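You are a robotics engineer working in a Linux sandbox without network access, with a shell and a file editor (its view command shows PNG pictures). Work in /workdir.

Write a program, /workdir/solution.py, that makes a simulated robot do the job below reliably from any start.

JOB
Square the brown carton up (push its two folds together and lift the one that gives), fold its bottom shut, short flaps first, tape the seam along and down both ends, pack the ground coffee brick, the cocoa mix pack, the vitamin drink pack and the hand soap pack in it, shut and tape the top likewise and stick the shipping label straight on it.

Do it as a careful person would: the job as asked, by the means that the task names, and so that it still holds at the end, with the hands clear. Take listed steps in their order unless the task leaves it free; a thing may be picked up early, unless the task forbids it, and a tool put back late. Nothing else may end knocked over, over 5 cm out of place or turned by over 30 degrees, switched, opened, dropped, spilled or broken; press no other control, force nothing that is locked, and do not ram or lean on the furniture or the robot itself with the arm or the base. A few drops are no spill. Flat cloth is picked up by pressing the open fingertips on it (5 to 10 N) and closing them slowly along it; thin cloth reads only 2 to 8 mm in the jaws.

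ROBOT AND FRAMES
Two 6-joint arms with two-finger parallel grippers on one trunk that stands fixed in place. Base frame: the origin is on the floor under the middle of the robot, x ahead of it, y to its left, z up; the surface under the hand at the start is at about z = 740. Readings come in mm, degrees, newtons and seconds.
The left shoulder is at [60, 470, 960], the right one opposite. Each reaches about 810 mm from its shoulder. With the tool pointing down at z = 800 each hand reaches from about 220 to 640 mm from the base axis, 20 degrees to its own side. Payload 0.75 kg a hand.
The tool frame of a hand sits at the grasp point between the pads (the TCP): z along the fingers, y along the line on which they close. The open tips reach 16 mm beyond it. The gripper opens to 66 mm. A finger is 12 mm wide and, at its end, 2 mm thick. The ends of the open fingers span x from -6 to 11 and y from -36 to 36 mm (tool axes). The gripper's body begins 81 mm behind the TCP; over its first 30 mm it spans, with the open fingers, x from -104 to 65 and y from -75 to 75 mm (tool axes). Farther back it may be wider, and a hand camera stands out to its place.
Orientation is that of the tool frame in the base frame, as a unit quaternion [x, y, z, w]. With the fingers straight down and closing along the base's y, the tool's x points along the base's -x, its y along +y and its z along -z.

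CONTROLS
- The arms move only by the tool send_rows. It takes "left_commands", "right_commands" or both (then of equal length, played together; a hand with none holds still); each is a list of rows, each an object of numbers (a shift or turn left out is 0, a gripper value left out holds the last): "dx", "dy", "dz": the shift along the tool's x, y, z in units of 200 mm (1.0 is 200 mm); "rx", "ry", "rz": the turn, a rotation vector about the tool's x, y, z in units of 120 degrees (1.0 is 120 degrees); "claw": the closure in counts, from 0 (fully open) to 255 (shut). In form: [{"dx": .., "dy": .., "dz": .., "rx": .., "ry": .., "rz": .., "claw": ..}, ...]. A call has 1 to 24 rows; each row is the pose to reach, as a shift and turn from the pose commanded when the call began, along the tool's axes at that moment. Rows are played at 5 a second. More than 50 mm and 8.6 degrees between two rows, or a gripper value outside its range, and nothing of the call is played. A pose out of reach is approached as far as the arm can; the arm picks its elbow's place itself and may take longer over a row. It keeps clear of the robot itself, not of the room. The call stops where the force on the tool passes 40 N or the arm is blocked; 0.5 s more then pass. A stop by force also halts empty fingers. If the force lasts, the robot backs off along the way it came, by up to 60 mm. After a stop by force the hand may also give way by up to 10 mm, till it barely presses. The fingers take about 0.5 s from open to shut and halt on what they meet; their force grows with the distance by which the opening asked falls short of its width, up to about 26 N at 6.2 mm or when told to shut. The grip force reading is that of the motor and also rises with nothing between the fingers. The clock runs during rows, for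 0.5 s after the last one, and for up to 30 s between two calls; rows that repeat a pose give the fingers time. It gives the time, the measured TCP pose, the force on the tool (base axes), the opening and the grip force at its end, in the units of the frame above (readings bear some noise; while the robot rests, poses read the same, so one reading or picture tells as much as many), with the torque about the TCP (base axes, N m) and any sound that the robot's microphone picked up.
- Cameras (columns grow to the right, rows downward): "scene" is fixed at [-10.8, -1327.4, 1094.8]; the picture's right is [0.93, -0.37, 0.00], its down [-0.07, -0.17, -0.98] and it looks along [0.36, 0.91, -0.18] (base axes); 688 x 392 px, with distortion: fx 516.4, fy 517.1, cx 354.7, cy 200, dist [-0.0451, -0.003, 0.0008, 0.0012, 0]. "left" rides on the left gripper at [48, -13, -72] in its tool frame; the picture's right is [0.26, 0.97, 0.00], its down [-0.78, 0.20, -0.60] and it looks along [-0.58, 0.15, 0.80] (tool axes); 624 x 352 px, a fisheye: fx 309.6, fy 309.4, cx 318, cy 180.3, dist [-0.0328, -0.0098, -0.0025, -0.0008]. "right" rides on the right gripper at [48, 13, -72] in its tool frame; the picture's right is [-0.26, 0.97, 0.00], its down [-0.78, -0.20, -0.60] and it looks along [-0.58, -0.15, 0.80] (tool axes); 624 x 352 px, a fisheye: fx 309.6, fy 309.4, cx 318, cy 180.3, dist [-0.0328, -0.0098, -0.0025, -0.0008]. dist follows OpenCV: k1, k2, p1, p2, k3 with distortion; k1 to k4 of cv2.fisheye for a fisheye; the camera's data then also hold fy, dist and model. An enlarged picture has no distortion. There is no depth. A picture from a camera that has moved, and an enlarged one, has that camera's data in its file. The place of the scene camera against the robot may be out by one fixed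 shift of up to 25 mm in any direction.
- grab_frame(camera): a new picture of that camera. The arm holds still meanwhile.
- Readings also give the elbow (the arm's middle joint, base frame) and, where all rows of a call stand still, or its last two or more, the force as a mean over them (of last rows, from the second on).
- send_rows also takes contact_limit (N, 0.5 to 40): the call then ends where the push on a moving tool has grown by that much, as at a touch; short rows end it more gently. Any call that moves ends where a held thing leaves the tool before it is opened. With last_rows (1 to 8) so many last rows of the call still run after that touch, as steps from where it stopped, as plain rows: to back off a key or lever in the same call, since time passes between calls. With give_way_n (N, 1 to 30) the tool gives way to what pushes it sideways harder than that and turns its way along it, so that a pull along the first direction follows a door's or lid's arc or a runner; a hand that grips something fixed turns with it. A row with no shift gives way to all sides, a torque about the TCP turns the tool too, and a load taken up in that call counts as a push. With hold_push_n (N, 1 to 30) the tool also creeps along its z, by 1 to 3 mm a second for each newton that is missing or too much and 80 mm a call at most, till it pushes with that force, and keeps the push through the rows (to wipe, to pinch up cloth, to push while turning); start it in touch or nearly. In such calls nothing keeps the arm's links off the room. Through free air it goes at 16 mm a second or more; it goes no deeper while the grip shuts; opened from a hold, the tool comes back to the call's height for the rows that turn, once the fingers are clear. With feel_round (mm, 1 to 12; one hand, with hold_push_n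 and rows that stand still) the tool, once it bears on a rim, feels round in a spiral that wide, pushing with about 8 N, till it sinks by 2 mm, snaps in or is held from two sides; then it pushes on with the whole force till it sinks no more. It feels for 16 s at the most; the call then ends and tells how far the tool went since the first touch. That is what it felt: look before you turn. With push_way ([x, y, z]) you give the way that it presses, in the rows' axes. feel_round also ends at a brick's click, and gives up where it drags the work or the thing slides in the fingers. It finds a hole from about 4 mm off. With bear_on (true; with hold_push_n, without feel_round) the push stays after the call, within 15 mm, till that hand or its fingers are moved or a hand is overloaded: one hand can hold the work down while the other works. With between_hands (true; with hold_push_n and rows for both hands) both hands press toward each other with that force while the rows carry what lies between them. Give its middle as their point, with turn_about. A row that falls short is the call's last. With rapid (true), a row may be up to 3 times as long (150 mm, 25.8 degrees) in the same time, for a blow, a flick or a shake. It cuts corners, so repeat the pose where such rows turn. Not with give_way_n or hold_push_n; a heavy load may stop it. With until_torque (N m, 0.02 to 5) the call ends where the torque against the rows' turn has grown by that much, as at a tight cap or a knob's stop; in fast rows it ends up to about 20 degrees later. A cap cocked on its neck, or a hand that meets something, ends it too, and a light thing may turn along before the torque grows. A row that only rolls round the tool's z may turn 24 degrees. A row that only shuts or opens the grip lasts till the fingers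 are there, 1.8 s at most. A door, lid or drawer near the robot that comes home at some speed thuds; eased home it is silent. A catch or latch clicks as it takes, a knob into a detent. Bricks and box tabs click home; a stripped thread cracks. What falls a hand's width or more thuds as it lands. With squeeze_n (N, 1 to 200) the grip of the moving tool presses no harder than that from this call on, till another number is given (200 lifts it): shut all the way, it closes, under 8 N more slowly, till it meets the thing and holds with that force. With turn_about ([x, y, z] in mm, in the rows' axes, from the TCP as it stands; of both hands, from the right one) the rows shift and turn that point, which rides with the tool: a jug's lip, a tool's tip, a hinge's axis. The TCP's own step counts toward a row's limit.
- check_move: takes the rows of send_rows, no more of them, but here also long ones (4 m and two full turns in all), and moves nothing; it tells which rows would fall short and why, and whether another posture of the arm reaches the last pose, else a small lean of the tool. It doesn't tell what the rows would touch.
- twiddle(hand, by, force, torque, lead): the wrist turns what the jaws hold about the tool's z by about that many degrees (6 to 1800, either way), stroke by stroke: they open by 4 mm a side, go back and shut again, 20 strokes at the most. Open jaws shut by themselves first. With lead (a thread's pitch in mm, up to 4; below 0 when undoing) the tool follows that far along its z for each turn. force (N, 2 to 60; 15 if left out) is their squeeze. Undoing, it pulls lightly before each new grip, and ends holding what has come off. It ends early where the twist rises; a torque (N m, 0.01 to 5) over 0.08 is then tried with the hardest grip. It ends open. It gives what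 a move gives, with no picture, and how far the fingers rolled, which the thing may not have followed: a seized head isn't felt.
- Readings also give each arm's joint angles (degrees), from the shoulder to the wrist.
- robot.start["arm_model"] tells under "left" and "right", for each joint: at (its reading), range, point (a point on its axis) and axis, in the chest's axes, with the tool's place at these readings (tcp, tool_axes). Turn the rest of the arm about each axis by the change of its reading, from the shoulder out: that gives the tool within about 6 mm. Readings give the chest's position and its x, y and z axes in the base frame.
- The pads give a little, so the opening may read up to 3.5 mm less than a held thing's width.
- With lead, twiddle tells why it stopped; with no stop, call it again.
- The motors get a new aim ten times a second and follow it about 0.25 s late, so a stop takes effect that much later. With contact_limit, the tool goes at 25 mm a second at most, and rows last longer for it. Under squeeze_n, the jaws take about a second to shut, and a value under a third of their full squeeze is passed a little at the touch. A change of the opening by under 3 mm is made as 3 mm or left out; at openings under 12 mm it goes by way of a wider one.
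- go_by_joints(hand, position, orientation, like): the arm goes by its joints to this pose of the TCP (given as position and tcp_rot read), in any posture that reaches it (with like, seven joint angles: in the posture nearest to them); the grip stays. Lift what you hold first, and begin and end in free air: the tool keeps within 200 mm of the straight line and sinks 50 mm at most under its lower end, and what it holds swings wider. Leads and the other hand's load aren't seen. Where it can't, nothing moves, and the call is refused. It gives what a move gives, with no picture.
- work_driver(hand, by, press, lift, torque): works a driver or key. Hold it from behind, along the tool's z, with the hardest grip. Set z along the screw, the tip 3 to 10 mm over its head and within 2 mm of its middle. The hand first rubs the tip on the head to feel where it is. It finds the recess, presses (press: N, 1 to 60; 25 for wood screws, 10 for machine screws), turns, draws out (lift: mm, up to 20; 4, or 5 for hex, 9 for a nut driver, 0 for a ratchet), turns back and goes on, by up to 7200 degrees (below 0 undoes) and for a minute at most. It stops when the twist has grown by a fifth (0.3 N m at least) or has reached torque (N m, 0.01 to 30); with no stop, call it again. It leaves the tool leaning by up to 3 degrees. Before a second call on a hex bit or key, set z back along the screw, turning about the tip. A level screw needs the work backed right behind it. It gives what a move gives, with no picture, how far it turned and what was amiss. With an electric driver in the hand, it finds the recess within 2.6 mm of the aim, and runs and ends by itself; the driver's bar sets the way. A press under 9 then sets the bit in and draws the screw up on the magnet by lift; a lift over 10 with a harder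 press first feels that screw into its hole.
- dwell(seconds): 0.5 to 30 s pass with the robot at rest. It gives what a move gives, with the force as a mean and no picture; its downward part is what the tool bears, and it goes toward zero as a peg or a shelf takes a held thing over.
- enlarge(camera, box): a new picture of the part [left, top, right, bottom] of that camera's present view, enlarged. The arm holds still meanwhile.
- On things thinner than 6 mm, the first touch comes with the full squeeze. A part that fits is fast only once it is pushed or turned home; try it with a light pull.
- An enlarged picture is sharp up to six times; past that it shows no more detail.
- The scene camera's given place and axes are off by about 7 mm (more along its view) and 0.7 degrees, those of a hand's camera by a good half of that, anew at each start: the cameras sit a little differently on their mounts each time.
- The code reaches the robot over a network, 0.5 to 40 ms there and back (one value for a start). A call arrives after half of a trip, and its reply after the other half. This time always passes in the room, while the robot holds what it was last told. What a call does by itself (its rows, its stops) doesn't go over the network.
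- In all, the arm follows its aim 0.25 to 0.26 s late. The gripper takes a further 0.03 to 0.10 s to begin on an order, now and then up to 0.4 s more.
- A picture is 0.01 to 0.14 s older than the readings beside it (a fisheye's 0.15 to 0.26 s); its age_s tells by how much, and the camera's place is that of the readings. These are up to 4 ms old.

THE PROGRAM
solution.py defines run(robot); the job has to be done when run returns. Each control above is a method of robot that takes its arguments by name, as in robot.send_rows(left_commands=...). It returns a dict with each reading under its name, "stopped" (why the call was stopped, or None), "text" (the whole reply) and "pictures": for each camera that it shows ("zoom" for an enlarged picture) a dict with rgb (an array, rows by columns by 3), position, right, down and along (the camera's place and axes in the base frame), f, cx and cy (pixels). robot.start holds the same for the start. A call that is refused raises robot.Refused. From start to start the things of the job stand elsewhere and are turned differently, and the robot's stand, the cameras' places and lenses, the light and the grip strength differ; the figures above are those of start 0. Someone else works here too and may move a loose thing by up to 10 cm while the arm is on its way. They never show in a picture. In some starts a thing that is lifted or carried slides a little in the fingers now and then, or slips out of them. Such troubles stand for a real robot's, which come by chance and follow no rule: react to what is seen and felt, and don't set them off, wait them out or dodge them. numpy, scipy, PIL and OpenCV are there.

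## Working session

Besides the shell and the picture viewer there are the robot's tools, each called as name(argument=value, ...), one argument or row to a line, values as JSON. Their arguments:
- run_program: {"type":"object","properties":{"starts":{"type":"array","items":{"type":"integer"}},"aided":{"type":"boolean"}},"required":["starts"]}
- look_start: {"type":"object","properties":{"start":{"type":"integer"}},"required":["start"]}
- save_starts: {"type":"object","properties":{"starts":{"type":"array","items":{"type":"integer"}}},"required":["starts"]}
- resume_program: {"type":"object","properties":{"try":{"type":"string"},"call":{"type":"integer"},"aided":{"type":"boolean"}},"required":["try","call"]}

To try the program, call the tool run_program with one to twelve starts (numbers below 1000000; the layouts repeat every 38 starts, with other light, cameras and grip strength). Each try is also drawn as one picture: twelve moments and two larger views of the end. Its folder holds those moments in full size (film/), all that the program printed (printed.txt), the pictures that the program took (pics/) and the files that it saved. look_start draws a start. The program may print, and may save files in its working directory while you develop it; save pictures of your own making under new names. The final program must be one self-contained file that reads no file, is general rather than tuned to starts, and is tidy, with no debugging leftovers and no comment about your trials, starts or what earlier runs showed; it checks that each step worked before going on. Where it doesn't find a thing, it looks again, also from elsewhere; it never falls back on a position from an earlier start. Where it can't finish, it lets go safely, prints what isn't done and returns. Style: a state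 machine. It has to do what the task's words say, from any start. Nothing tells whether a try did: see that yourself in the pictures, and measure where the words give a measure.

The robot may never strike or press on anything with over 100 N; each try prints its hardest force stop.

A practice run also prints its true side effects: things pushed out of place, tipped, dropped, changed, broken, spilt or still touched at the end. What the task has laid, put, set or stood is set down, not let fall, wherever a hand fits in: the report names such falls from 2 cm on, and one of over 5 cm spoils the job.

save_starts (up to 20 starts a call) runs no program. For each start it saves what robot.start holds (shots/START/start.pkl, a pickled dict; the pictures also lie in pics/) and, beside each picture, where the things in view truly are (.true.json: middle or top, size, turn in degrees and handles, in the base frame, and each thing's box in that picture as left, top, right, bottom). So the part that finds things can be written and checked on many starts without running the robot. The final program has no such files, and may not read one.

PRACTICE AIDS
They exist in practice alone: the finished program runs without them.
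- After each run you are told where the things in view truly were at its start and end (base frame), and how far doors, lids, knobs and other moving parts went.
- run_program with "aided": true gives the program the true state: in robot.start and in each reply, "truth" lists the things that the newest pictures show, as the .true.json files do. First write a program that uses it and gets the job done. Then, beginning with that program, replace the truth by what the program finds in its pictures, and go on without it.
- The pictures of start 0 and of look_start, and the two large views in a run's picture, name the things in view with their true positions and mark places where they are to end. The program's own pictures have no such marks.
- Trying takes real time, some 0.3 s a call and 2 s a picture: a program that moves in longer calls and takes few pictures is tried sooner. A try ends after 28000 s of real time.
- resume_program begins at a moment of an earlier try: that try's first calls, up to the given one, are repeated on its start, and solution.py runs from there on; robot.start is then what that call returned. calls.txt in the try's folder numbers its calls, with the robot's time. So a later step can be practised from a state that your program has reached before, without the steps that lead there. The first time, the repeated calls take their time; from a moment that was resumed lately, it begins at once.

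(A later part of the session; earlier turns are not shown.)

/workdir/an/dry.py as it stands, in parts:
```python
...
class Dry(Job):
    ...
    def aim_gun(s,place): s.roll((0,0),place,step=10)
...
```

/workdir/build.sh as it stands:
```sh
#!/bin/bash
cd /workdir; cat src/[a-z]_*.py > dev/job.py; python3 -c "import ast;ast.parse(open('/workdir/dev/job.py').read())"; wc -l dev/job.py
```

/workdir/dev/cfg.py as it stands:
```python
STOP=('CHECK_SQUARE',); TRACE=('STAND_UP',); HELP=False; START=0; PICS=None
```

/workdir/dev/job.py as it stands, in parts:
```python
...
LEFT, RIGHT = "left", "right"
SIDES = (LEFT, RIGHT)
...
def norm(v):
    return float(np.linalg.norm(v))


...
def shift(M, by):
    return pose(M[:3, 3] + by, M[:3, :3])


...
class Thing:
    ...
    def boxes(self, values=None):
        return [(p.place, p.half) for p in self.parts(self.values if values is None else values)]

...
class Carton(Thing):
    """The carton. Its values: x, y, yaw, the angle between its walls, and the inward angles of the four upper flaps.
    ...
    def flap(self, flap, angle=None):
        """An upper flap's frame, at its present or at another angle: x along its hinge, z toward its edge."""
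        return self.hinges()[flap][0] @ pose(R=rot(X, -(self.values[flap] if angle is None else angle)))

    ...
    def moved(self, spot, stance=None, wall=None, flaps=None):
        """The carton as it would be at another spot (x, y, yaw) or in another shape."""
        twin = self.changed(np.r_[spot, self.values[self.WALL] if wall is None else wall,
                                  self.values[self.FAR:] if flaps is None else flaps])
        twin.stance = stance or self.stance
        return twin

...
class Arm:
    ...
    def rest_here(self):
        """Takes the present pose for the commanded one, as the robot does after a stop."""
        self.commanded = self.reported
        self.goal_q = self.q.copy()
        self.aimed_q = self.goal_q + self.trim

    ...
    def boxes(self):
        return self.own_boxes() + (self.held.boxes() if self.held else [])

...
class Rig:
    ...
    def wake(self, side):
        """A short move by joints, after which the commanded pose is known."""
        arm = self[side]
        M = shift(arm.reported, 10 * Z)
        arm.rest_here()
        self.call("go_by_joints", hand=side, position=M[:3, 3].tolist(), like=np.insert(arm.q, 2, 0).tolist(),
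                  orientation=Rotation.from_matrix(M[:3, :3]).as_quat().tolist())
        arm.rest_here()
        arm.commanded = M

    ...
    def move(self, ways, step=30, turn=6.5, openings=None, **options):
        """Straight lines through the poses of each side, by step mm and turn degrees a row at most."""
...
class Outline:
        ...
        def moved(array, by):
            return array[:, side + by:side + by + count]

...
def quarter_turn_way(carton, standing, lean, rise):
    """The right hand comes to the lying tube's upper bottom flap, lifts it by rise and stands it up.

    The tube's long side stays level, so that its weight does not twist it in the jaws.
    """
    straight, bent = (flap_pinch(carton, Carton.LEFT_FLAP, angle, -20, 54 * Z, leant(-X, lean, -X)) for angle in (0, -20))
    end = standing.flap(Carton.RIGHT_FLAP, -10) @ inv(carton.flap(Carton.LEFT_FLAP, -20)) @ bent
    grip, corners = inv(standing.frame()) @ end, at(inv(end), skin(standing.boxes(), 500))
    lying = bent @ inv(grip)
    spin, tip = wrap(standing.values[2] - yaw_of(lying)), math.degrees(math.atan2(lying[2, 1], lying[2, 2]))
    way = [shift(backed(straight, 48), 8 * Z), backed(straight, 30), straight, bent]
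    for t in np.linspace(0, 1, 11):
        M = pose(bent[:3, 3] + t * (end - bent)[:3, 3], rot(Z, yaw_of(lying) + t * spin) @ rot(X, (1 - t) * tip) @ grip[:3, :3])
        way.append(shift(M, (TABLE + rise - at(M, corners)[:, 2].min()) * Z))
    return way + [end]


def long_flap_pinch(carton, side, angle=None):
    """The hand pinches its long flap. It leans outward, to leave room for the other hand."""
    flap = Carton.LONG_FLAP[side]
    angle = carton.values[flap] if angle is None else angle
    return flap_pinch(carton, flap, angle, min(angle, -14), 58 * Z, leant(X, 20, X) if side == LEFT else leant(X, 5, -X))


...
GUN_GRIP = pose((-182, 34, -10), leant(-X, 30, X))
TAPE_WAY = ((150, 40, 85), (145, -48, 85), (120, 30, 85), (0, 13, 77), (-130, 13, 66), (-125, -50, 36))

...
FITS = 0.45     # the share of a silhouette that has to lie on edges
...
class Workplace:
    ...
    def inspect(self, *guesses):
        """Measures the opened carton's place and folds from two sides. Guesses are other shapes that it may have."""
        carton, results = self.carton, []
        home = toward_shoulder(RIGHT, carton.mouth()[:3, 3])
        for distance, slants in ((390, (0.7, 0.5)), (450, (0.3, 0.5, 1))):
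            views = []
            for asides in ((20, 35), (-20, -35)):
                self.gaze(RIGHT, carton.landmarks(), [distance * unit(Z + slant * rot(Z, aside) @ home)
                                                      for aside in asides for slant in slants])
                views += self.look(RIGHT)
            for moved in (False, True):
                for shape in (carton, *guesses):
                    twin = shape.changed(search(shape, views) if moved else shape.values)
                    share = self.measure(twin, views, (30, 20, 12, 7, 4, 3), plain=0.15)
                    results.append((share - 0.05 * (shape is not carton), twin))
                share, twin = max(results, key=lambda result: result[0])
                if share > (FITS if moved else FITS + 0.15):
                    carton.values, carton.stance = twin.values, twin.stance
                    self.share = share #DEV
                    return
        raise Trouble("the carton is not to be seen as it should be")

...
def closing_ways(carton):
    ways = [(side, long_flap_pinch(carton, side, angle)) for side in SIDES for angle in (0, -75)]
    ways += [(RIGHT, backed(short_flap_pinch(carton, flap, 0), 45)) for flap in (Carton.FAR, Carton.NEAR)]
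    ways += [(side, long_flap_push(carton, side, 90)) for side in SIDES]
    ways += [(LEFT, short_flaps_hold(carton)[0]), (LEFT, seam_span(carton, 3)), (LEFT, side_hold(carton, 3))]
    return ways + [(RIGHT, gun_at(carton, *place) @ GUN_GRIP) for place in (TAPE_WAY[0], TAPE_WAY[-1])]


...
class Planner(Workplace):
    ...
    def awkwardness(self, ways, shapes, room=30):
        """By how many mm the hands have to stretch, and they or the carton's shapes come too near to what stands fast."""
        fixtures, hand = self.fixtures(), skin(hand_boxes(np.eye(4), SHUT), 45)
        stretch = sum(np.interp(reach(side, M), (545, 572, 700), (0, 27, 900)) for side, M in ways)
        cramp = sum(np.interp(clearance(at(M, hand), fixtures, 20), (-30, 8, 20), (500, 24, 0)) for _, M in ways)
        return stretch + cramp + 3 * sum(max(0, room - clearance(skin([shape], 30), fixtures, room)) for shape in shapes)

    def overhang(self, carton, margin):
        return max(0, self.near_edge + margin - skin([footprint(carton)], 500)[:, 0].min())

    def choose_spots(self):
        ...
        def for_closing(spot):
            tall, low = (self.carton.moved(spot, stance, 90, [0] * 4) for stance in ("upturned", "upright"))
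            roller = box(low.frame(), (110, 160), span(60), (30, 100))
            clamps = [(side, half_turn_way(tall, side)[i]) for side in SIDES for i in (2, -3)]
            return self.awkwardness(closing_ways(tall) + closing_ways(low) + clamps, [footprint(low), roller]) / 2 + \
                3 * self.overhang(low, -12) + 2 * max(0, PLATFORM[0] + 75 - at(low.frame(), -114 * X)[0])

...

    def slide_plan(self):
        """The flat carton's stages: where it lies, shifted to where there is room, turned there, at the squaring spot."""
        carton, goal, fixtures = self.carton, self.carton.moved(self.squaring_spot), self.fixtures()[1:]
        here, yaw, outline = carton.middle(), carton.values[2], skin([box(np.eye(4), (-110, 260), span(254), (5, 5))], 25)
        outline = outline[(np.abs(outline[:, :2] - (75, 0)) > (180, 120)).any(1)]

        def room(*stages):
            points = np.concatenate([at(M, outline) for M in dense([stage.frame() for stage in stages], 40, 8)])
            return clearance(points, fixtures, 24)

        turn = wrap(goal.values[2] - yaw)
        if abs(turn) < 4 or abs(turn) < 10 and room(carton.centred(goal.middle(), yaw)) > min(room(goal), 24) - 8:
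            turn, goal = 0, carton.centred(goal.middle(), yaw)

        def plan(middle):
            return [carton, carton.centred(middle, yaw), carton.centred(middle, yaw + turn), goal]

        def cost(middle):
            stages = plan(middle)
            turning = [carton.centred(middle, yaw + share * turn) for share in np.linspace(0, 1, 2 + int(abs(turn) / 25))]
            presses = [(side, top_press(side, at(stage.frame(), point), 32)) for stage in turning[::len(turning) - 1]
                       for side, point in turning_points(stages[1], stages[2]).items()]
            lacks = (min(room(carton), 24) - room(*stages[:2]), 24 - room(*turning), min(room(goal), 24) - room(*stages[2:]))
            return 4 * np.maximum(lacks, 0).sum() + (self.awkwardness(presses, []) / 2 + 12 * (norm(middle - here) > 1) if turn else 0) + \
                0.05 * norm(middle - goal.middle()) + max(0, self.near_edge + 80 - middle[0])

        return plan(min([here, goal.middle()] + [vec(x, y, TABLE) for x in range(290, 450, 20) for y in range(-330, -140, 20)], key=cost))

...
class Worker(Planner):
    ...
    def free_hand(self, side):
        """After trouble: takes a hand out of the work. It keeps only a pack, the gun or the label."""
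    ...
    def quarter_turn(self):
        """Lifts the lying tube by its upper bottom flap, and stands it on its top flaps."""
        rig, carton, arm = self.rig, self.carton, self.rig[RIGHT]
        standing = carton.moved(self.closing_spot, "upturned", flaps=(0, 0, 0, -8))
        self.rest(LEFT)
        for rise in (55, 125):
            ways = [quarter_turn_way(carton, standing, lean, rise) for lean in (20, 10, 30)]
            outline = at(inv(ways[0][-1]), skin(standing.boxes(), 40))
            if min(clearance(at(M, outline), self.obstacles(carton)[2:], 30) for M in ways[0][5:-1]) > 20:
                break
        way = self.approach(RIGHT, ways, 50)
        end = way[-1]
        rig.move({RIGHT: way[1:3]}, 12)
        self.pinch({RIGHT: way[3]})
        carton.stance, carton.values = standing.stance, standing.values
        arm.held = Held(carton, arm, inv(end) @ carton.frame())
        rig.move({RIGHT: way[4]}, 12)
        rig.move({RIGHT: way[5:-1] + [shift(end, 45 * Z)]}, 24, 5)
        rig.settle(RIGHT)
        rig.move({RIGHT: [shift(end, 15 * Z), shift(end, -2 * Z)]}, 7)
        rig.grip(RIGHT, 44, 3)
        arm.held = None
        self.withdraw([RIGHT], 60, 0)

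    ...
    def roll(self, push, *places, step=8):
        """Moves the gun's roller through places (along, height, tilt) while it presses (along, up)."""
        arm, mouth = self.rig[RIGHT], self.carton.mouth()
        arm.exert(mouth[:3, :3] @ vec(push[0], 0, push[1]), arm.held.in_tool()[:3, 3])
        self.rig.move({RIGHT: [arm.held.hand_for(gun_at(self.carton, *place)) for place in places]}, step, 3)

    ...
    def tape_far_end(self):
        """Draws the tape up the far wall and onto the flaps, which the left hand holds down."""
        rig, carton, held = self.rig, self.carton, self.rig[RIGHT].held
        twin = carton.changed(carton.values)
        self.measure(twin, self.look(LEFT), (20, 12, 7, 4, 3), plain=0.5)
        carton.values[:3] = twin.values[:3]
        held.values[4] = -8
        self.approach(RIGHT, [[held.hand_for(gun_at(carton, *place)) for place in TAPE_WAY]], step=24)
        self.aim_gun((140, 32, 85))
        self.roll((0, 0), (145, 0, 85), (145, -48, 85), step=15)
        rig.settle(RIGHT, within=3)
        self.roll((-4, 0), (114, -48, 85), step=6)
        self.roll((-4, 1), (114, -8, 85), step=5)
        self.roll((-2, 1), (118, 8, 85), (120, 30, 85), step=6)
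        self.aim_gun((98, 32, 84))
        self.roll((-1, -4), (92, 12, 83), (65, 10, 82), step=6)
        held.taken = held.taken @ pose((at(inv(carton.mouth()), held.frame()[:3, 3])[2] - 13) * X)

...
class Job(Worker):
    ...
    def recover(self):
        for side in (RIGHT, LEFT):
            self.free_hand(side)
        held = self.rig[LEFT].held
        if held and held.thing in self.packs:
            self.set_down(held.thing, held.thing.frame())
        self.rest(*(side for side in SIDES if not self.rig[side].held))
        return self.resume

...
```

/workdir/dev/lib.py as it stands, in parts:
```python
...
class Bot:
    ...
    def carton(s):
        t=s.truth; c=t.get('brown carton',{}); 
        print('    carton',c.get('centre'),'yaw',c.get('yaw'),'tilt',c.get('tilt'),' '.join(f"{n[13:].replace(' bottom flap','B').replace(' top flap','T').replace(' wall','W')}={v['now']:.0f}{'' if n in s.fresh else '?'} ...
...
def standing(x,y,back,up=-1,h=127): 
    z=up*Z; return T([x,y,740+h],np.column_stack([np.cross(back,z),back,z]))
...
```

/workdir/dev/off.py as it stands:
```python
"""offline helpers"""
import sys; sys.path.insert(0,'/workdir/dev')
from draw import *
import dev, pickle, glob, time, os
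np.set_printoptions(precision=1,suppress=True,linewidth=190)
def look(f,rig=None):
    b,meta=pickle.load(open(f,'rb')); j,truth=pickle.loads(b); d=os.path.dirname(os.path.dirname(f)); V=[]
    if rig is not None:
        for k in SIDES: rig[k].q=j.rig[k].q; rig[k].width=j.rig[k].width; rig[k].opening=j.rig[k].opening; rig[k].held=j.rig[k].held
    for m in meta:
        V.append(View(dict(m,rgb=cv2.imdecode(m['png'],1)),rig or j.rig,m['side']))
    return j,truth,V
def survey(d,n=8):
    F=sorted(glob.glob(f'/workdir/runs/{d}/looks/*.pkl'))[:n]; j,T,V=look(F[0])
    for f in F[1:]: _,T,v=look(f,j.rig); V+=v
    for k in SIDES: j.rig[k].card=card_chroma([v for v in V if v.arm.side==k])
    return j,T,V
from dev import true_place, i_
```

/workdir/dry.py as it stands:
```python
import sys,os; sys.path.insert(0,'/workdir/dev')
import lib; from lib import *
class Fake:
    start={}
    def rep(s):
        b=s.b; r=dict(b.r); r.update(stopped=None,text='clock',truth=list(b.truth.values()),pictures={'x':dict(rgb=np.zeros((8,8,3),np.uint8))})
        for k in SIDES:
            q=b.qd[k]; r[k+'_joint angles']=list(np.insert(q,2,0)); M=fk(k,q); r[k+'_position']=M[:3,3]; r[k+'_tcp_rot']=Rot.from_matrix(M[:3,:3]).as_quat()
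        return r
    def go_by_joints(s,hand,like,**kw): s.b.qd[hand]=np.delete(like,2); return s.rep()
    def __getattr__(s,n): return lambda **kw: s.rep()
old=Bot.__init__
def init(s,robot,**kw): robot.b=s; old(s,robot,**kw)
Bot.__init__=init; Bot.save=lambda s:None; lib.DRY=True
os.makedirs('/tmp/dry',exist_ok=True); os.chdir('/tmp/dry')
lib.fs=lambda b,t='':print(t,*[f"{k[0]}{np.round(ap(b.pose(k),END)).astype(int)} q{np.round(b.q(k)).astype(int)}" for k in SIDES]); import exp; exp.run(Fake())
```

```bash
cd /workdir
python3 - <<'E'
import sys
sys.path.insert(0,'an'); from sub import *
sub('e',"end = standing.flap(Carton.RIGHT_FLAP, -10) @","end = standing.flap(Carton.RIGHT_FLAP, 1) @")
sub('h',"""standing = carton.moved(self.closing_spot, "upturned", flaps=(0, 0, 0, -8))""","""standing = self.landing()""")
sub('h',"rig.move({RIGHT: [shift(end, 15 * Z), shift(end, -2 * Z)]}, 7)","rig.move({RIGHT: [shift(end, 15 * Z), shift(end, 2 * Z)]}, 7)")
sub('g',"""    def slide_plan(self):""","""    def landing(self):
        \"\"\"The tube as it is to stand after its quarter turn: near the closing spot, with room for its slanting walls.\"\"\"
        def cost(carton):
            ways = [(side, long_flap_pinch(carton, side)) for side in SIDES]
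            return self.awkwardness(ways, carton.boxes()[2::3], 40) + 3 * self.overhang(carton, -30) + \\
                0.2 * norm(carton.values[:3] - self.closing_spot)

        steps = itertools.product((-30, -15, 0, 15), (-30, -15, 0), (0, 10, 20))
        return min((self.carton.moved(self.closing_spot + step, "upturned", 75, [0] * 4) for step in steps), key=cost)

    def slide_plan(self):""")
sub('e',"TAPE_WAY = ((150, 40, 85), (145, -48, 85), (120, 30, 85),","TAPE_WAY = ((135, 32, 80), (145, 5, 85), (145, -48, 85), (120, 30, 82),")
sub('h',"""        self.aim_gun((140, 32, 85))
        self.roll((0, 0), (145, 0, 85), (145, -48, 85), step=15)""","""        self.aim_gun(TAPE_WAY[0])
        self.roll((0, 0), *TAPE_WAY[1:3], step=15)""")
sub('h',"""(118, 8, 85), (120, 30, 85), step=6)
        self.aim_gun((98, 32, 84))
        self.roll((-1, -4), (92, 12, 83), (65, 10, 82), step=6)""","""(118, 8, 84), TAPE_WAY[3], step=6)
        self.aim_gun((98, 32, 82))
        self.roll((-1, -4), (92, 12, 82), (65, 10, 81), step=6)""")
sub('g',"for place in (TAPE_WAY[0], TAPE_WAY[-1])]","for place in ((165, 5, 85), TAPE_WAY[-1])]")
sub('g',"3 * self.overhang(low, -12) + 2 * max","3 * self.overhang(low, -28) + 2 * max")
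sub('i',"""            self.free_hand(side)
        held = self.rig[LEFT].held
""","""            self.free_hand(side)
        for side in SIDES:
            self.rig.wake(side)
        held = self.rig[LEFT].held
""")
sub('c',"""        M = shift(arm.reported, 10 * Z)
        arm.rest_here()
""","""        M = shift(arm.reported, 10 * Z)
        arm.trim[:] = 0
        arm.rest_here()
""")
sub('f',"if share > (FITS if moved else FITS + 0.15):","if share > (0.5 if moved else 0.6):")
E
./build.sh; cat an/dry.py | head -70
```

```text
2582 dev/job.py
"""Whole job offline: ideal arms, perception believes the plan. Reports troubles and tight spots."""
import sys; sys.path.insert(0,'/workdir/dev')
from off import *
import io, contextlib, traceback
from multiprocessing import Pool
HAND=skin(hand_boxes(np.eye(4),SHUT),30)
class DryRig(Rig):
    def play(s,tracks,openings=None,**o):
        j=s.job; s.rows+=max(map(len,tracks.values()))+3
        for k,t in tracks.items():
            a=s[k]
            for q in t[::3]+[t[-1]]:
                M=a.tool(q); key=(j.state.name[:12],k[0]); w=s.worst.setdefault(key,[0,99,99])
                w[0]=max(w[0],reach(k,M)); w[1]=min(w[1],joint_margin(q)); w[2]=min(w[2],clearance(at(M,HAND),FURNITURE[1:]+j.leaflet+j.feeder.boxes()[:1],30))
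            a.goal_q=t[-1]; a.q=t[-1].copy()
            if openings and k in openings: a.opening=listed(openings[k])[-1]; a.width=a.opening
    def settle(s,*a,**k): s.rows+=6
    def call(s,*a,**k): return {}
class Dry(Job):
    def look(s,*sides): s.rig.rows+=6; return [None]
    def measure(s,*a,**k): return 1
    def locate(s,thing,side):
        home=toward_shoulder(side,thing.middle()); s.gaze(side,thing.landmarks(),[(300 if thing is s.carton else 220)*unit(Z+sl*home) for sl in (.15,.5,.9)]); thing.sure=True
    def inspect(s,*g):
        c=s.carton; home=toward_shoulder(RIGHT,c.mouth()[:3,3])
        for asides in ((20,35),(-20,-35)): s.gaze(RIGHT,c.landmarks(),[390*unit(Z+sl*rot(Z,a)@home) for a in asides for sl in (.7,.5)]); s.rig.rows+=6
    def look_inside(s): pass
    def aim_gun(s,place): s.roll((0,0),place,step=10)
    def step(s):
        s.seq.append(s.state.name); return Job.step(s)
import job
job.tape_shows=lambda v,p,a: np.full(len(p),bool(getattr(job,'flip',0)%2)) if not setattr(job,'flip',getattr(job,'flip',1)+1) else 0
Arm.grasps=lambda s,t: True
_push=Worker.push_open
def one(f):
    j,T=dev.load_ck(f); j.__class__=Dry; j.rig.__class__=DryRig; j.rig.job=j; j.rig.rows=0; j.rig.worst={}; j.seq=[]; j.visits.clear(); j.choose_spots()
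    o=io.StringIO(); t=time.time()
    with contextlib.redirect_stdout(o):
        try: j.run()
        except Exception: print(traceback.format_exc()[-500:])
    c=Counter(j.seq); out=f"{f.split('/')[1]} cpu{time.time()-t:.0f} t{j.rig.rows/5:.0f} sq{i_(j.squaring_spot)} cl{i_(j.closing_spot)} pk{i_(j.packing_spot)} room{c['MAKE_ROOM']} slide{c['SLIDE_CARTON']} pack{c['PACK']} way{c['CLEAR_WAY']} "
    out+=' '.join(f'{k[0]}.{k[1]}:'+('r%.0f'%w[0])*int(w[0]>575)+('m%.0f'%w[1])*int(w[1]<3)+('c%.0f'%w[2])*int(w[2]<4) for k,w in j.rig.worst.items() if w[0]>575 or w[1]<3 or w[2]<4)
    L=[l for l in o.getvalue().split('\n') if l.strip() and not l.startswith('   lag')]
    return out+'\n'+'\n'.join('    '+l[:170] for l in dict.fromkeys(L) if 'is done' not in l)
if __name__=='__main__':
    F={}
    for f in sorted(glob.glob('runs/09[1-9]*/ck/*MAKE_ROOM*')+glob.glob('runs/1*/ck/*MAKE_ROOM*')+glob.glob('runs/090_start13/ck/*MAKE_ROOM*')):
        F.setdefault(int(f.split('/')[1].split('start')[1]),f)
    for r in Pool(2).imap(one,[F[int(k)] for k in (sys.argv[1:] or sorted(F))]): print(r.rstrip(),flush=True)
```

```bash
cd /workdir && echo "STOP=(); TRACE=('STICK_LABEL','PRESS_LABEL'); HELP=False; START=6; PICS=None" > dev/cfg.py; ls runs/092_start6/ck | tail -3; (timeout 570 python3 an/dry.py 0 1 2 4 5 6 7 8 2>&1 | cut -c1-260)
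```

```text
0831_FETCH_LABEL_t1464.pkl
0837_STICK_LABEL_t1476.pkl
0853_PRESS_LABEL_t1507.pkl
091_start0 cpu56 t1135 sq[335,-170,-90] cl[360,-80,-18] pk[335,30,-10] room6 slide2 pack5 way2 MAKE_ROOM.l:r576
091_start1 cpu55 t1114 sq[365,-170,-80] cl[360,-65,-18] pk[335,60,-10] room4 slide3 pack5 way2
091_start2 cpu58 t1181 sq[335,-95,-90] cl[360,-95,-18] pk[335,30,-10] room6 slide4 pack5 way2 FOLD_LONG_FL.r:r575 FOLD_LONG_FL.l:r577 FETCH_GUN.r:c1 PUT_GUN_BACK.r:c2 STICK_LABEL.l:r581c1
091_start4 cpu54 t1115 sq[335,-110,-90] cl[360,-65,-18] pk[335,30,-10] room5 slide3 pack5 way2 PACK.l:r593
091_start5 cpu50 t1069 sq[365,-125,-90] cl[390,-65,-18] pk[395,75,-10] room3 slide3 pack5 way2 FOLD_LONG_FL.r:r576
091_start6 cpu59 t1167 sq[365,-125,-90] cl[360,-80,-18] pk[335,30,-10] room6 slide4 pack5 way2 PACK.l:r587
091_start7 cpu51 t1073 sq[365,-125,-90] cl[390,-65,-18] pk[395,75,-10] room4 slide3 pack5 way1
091_start8 cpu55 t1097 sq[365,-125,-90] cl[375,-65,-18] pk[350,45,-10] room4 slide3 pack5 way2 PACK.l:r585
```

resume_program(
  try="092_start6",
  call=837,
  aided=true,
)

```text
start 6: the program ran to its end; ended at 1548 s after 42 calls; force stops 0; side effects: none; picture: runs/095_start6/film.png
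truly, at the start (base frame, mm): brown carton middle [450.0, -263.0, 742.0], turned -78.0 degrees; ground coffee brick middle [326.0, -60.0, 760.0], turned 19.0 degrees; brown carton inside top [406.0, -272.0, 818.0], turned -78.0 degrees; cocoa mix pack middle [316.0, 46.0, 758.0], turned -158.0 degrees; vitamin drink pack middle [435.0, 65.0, 755.0], turned 141.0 degrees; hand soap pack middle [317.0, 169.0, 755.0], turned 8.0 degrees; shipping label middle [589.0, -33.0, 815.0], turned -122.0 degrees; brown carton left bottom flap middle [359.0, -246.0, 748.0], turned to 0.0 degrees (shut 90.0, open 0.0); brown carton front bottom flap middle [363.0, -281.0, 742.0], turned to 0.0 degrees (shut 90.0, open 0.0); brown carton left wall middle [442.0, -228.0, 748.0], turned to 2.0 degrees (shut 90.0, open 0.0); brown carton back bottom flap middle [394.0, -428.0, 751.0], turned to 0.0 degrees (shut 90.0, open 0.0); brown carton left top flap middle [525.0, -210.0, 748.0], turned to 0.0 degrees (shut 90.0, open 0.0); brown carton front top flap middle [537.0, -244.0, 742.0], turned to 0.0 degrees (shut 90.0, open 0.0); brown carton back wall middle [481.0, -409.0, 751.0], turned to 178.0 degrees (shut 90.0, open 0.0); brown carton right bottom flap middle [406.0, -461.0, 744.0], turned to -0.0 degrees (shut 90.0, open 0.0); brown carton right wall middle [489.0, -444.0, 744.0], turned to 2.0 degrees (shut 90.0, open 0.0)
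truly, at the end (base frame, mm): brown carton middle [382.0, -36.0, 792.0], turned -17.0 degrees; ground coffee brick middle [399.0, -165.0, 767.0], turned -17.0 degrees; brown carton inside top [359.0, -110.0, 748.0], turned -17.0 degrees; cocoa mix pack middle [324.0, -61.0, 765.0], turned 164.0 degrees; vitamin drink pack middle [423.0, -93.0, 762.0], turned 162.0 degrees; hand soap pack middle [305.0, -134.0, 762.0], turned -17.0 degrees; shipping label middle [376.0, -73.0, 845.0], turned -107.0 degrees; brown carton back top flap middle [353.0, -148.0, 843.0], turned to 90.0 degrees (shut 90.0, open 0.0); brown carton right top flap middle [431.0, -134.0, 839.0], turned to 90.0 degrees (shut 90.0, open 0.0); brown carton back wall middle [341.0, -185.0, 792.0], turned to 92.3 degrees (shut 90.0, open 0.0); brown carton right wall middle [468.0, -144.0, 792.0], turned to 87.7 degrees (shut 90.0, open 0.0); brown carton front top flap middle [370.0, -73.0, 843.0], turned to 90.3 degrees (shut 90.0, open 0.0); brown carton left top flap middle [291.0, -87.0, 839.0], turned to 90.0 degrees (shut 90.0, open 0.0); red tape gun middle [526.0, -650.0, 769.0], turned 8.0 degrees; brown carton back bottom flap middle [353.0, -148.0, 742.0], turned to 90.0 degrees (shut 90.0, open 0.0)
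truly, parts that move: brown carton left bottom flap turns from 90 (shut) to 0 (open) degrees: 0 at the start, 0 to 129.7 on the way, 89.7 at the end; brown carton front bottom flap turns from 90 (shut) to 0 (open) degrees: 0 at the start, -66.2 to 90.3 on the way, 90 at the end; brown carton left wall turns from 90 (shut) to 0 (open) degrees: 2 at the start, 2 to 135 on the way, 87.7 at the end; brown carton back bottom flap turns from 90 (shut) to 0 (open) degrees: 0 at the start, -65.6 to 90.7 on the way, 90 at the end; brown carton left top flap turns from 90 (shut) to 0 (open) degrees: 0 at the start, 0 to 128.1 on the way, 90 at the end; brown carton front top flap turns from 90 (shut) to 0 (open) degrees: 0 at the start, -63.7 to 90.3 on the way, 90.3 at the end; brown carton back wall turns from 90 (shut) to 0 (open) degrees: 178 at the start, 45 to 178 on the way, 92.3 at the end; brown carton right bottom flap turns from 90 (shut) to 0 (open) degrees: -0 at the start, -0 to 137.3 on the way, 89.7 at the end
```

```bash
cd /workdir && cat runs/095_start6/out.txt | cut -c1-150 | head -34; awk '/STICK_LABEL/{f=1} f' runs/092_start6/out.txt | cut -c1-150;  awk '/STICK_LABEL/{f=1} f' runs/092_start0/out.txt | cut -c1-150
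```

```text
0.6 from /workdir/runs/092_start6/ck/0837_STICK_LABEL_t1476.pkl
837 t=1476 STICK_LABEL
  838 l[-13,41,91] lag[-1,-1,-1] F[-3,5,1] w0  label [18,-1,61] yaw 0 tilt 39 [28,94] box [363,-112,-18]
  839 l[-13,41,91] lag[-1,-1,-2] F[-1,2,0] w0  label [18,-2,62] yaw 0 tilt 38 [30,95] box [363,-112,-18]
  840 l[-11,42,91] lag[1,1,-2] F[3,-6,-2] w0  label [20,0,62] yaw 0 tilt 38 [29,95] box [363,-112,-18]
  841 l[-11,42,92] lag[1,1,0] F[3,-3,-2] w0  label [20,0,63] yaw 0 tilt 38 [31,96] box [363,-112,-18]
  842 r[47,-20,204] lag[1,-2,1] F[-4,-3,-1] w66  label [20,0,64] yaw 0 tilt 38 [32,97] box [363,-112,-18]
  844 see shippi 45/45 [2,-1,1,1,0,1] by [2,-1,1,1,0,1] err[4,-6,1]
  845 l[-12,43,95] lag[1,0,2] F[-3,5,0] w0  label [20,1,67] yaw 1 tilt 37 [34,99] box [363,-112,-18]
  846 l[-12,43,93] lag[0,0,0] F[-3,5,1] w0  label [19,1,64] yaw 1 tilt 38 [32,97] box [363,-112,-18]
  847 l[-34,43,23] lag[0,1,1] F[1,-1,2] w0  label [6,1,12] yaw 1 tilt 14 [-2,26] box [363,-112,-18]
  848 l[-37,45,12] lag[2,2,4] F[3,-3,3] w0  label [5,1,7] yaw 1 tilt 1 [-2,15] box [362,-111,-18]
  849 r[31,46,37] lag[1,-1,3] F[-2,-3,1] w0  label [5,1,7] yaw 1 tilt 1 [-2,15] box [362,-111,-18]
  850 r[30,46,7] lag[0,-1,2] F[0,1,2] w0  label [5,1,7] yaw 1 tilt 1 [-2,15] box [362,-111,-18]
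  851 r[30,45,4] lag[0,-2,-1] F[1,2,16] w0  label [5,1,6] yaw 1 tilt 0 [-2,14] box [361,-110,-18]
  852 l[-42,43,13] lag[-1,0,-2] F[4,-4,-3] w14  label [4,1,3] yaw 1 tilt 0 [-2,8] box [361,-110,-18]
  853 l[-71,44,15] lag[-1,1,-2] F[3,-4,-2] w14  label [4,1,0] yaw 1 tilt 0 [-2,2] box [361,-110,-18]
  854 l[-110,43,76] lag[-1,1,-1] F[2,-5,-3] w14  label [4,1,0] yaw 1 tilt 0 [-2,1] box [361,-110,-18]
  855 l[73,455,241] lag[148,-45,21] F[1,0,-3] w14  label [4,1,0] yaw 1 tilt 0 [-2,1] box [361,-110,-18]
  856 l[-84,502,213] lag[1,0,-1] F[4,0,2] w14  label [4,1,0] yaw 1 tilt 0 [-2,1] box [361,-110,-18]
856 t=1512 PRESS_LABEL
  857 r[39,26,7] lag[1,-2,2] F[1,1,1] w0  label [4,1,0] yaw 1 tilt 0 [-2,1] box [361,-110,-18]
  858 r[39,25,4] lag[1,-2,-1] F[0,2,16] w0  label [4,1,0] yaw 1 tilt 0 [-2,1] box [361,-110,-18]
  859 r[39,66,6] lag[1,-1,2] F[1,2,1] w0  label [4,1,0] yaw 1 tilt 0 [-2,1] box [361,-110,-18]
  860 r[39,66,4] lag[1,-1,0] F[2,4,16] w0  label [4,1,0] yaw 1 tilt 0 [-2,1] box [361,-110,-18]
  861 r[0,25,5] lag[1,-2,1] F[0,0,1] w0  label [4,1,0] yaw 1 tilt 0 [-2,1] box [361,-110,-18]
  862 r[0,25,4] lag[0,-3,-1] F[1,1,16] w0  label [4,1,0] yaw 1 tilt 0 [-2,1] box [361,-110,-18]
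  863 r[1,65,6] lag[1,-2,2] F[0,0,2] w0  label [4,1,0] yaw 1 tilt 0 [-2,1] box [361,-110,-18]
  864 r[0,65,4] lag[1,-2,0] F[3,2,15] w0  label [4,1,0] yaw 1 tilt 0 [-2,1] box [361,-110,-18]
  865 r[-38,27,6] lag[1,-1,2] F[1,1,2] w0  label [4,1,0] yaw 1 tilt 0 [-2,1] box [361,-110,-18]
  866 r[-38,26,4] lag[1,-2,0] F[2,3,9] w0  label [4,1,-1] yaw 1 tilt 0 [-2,0] box [361,-110,-18]
  867 r[-38,67,6] lag[1,-1,2] F[1,1,1] w0  label [2,1,-1] yaw 0 tilt 0 [-2,0] box [362,-110,-17]
  868 r[-38,66,4] lag[1,-1,0] F[2,2,15] w0  label [3,1,-1] yaw 0 tilt 0 [-2,0] box [362,-110,-17]
  869 r[-38,66,46] lag[1,-1,1] F[0,-1,-3] w0  label [2,1,-1] yaw 0 tilt 0 [-2,0] box [362,-110,-17]
837 t=1476 STICK_LABEL
  842 see shippi 46/46 [2,-1,1,1,0,1] by [2,-1,1,1,0,1] err[3,-6,2]
853 t=1507 PRESS_LABEL
  872 insp 0.62 uprig [366,-116,-18,92,90,90,90,90] err [4,-4,-1,0,0,0,0,0] 
  875 see shippi 48/48 [381,-75,-14] by [3,3,3] err[4,-5,0]
The job is done.
708 t=1271 STICK_LABEL
  712 see shippi 49/49 [1,-2,-1,1,0,1] by [1,-2,-1,1,0,1] err[-9,3,1]
723 t=1301 PRESS_LABEL
  742 insp 0.66 uprig [360,-178,-21,92,90,90,90,90] err [-10,4,0,-1,0,0,0,0] 
  745 see shippi 50/50 [377,-139,-17] by [4,3,4] err[-10,4,0]
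The job is done.
```

```bash
cd /workdir && echo "STOP=(); TRACE=('STICK_LABEL','STAND_UP'); HELP=False; START=6; PICS=None" > dev/cfg.py; cat an/sum.py
```

```text
import sys,glob,re
runs=sorted(glob.glob('/workdir/runs/*')); n=sys.argv[1] if len(sys.argv)>1 else runs[-1].split('/')[-1][:3]
for d in [r for r in runs if r.split('/')[-1].startswith(n)]:
    o=[]; st=''; seq=[]
    for l in open(d+'/out.txt').read().split('\n'):
        m=re.match(r'(\d+) t=(\d+) (\w+)',l)
        if m: st=l; seq.append(m); continue
        if 'rip' in l or 'snap' in l or not l.strip(): continue
        if l.startswith('   gains') or l.startswith('   aim') or l.startswith('   lag') or l.startswith('   inside'): continue
        if re.match(r'\s+\d+ see',l):
            e=re.search(r'err\[(.*)\]',l); big=e and max(abs(int(x)) for x in e[1].split(','))>9
            if 'tape g' in l and 'PUT_GUN' in st and 'BAD' in l: continue
            if 'BAD' not in l and not big: continue
            l=re.sub(r' \[.*by',' by',l)
        if re.match(r'\s+\d+ insp',l):
            e=[abs(int(x)) for x in re.search(r'err \[(.*)\]',l)[1].split(',')]
            if max(e[:2])<13 and max(e[2:4])<6 and max(e[4:])<13 and 'tilt' not in l: continue
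        if st: o.append('['+st+']'); st=''
        o.append(l.strip()[:150])
    c={}
    for m in seq: c[m[3]]=c.get(m[3],0)+1
    print('==',d.split('/')[-1],'calls',seq[-1][1],'t',seq[-1][2],' '.join(f'{k[:9].lower()}{v}' for k,v in c.items() if k in('MAKE_ROOM','SLIDE_CARTON','SQUARE_UP','TAPE_SEAM','PACK','RECOVER','FOLD_SHORT_FLAPS','CLEAR_WAY','TURN_OVER')))
    print('\n'.join('  '+x for x in o[:int(sys.argv[2]) if len(sys.argv)>2 else 25]))
```

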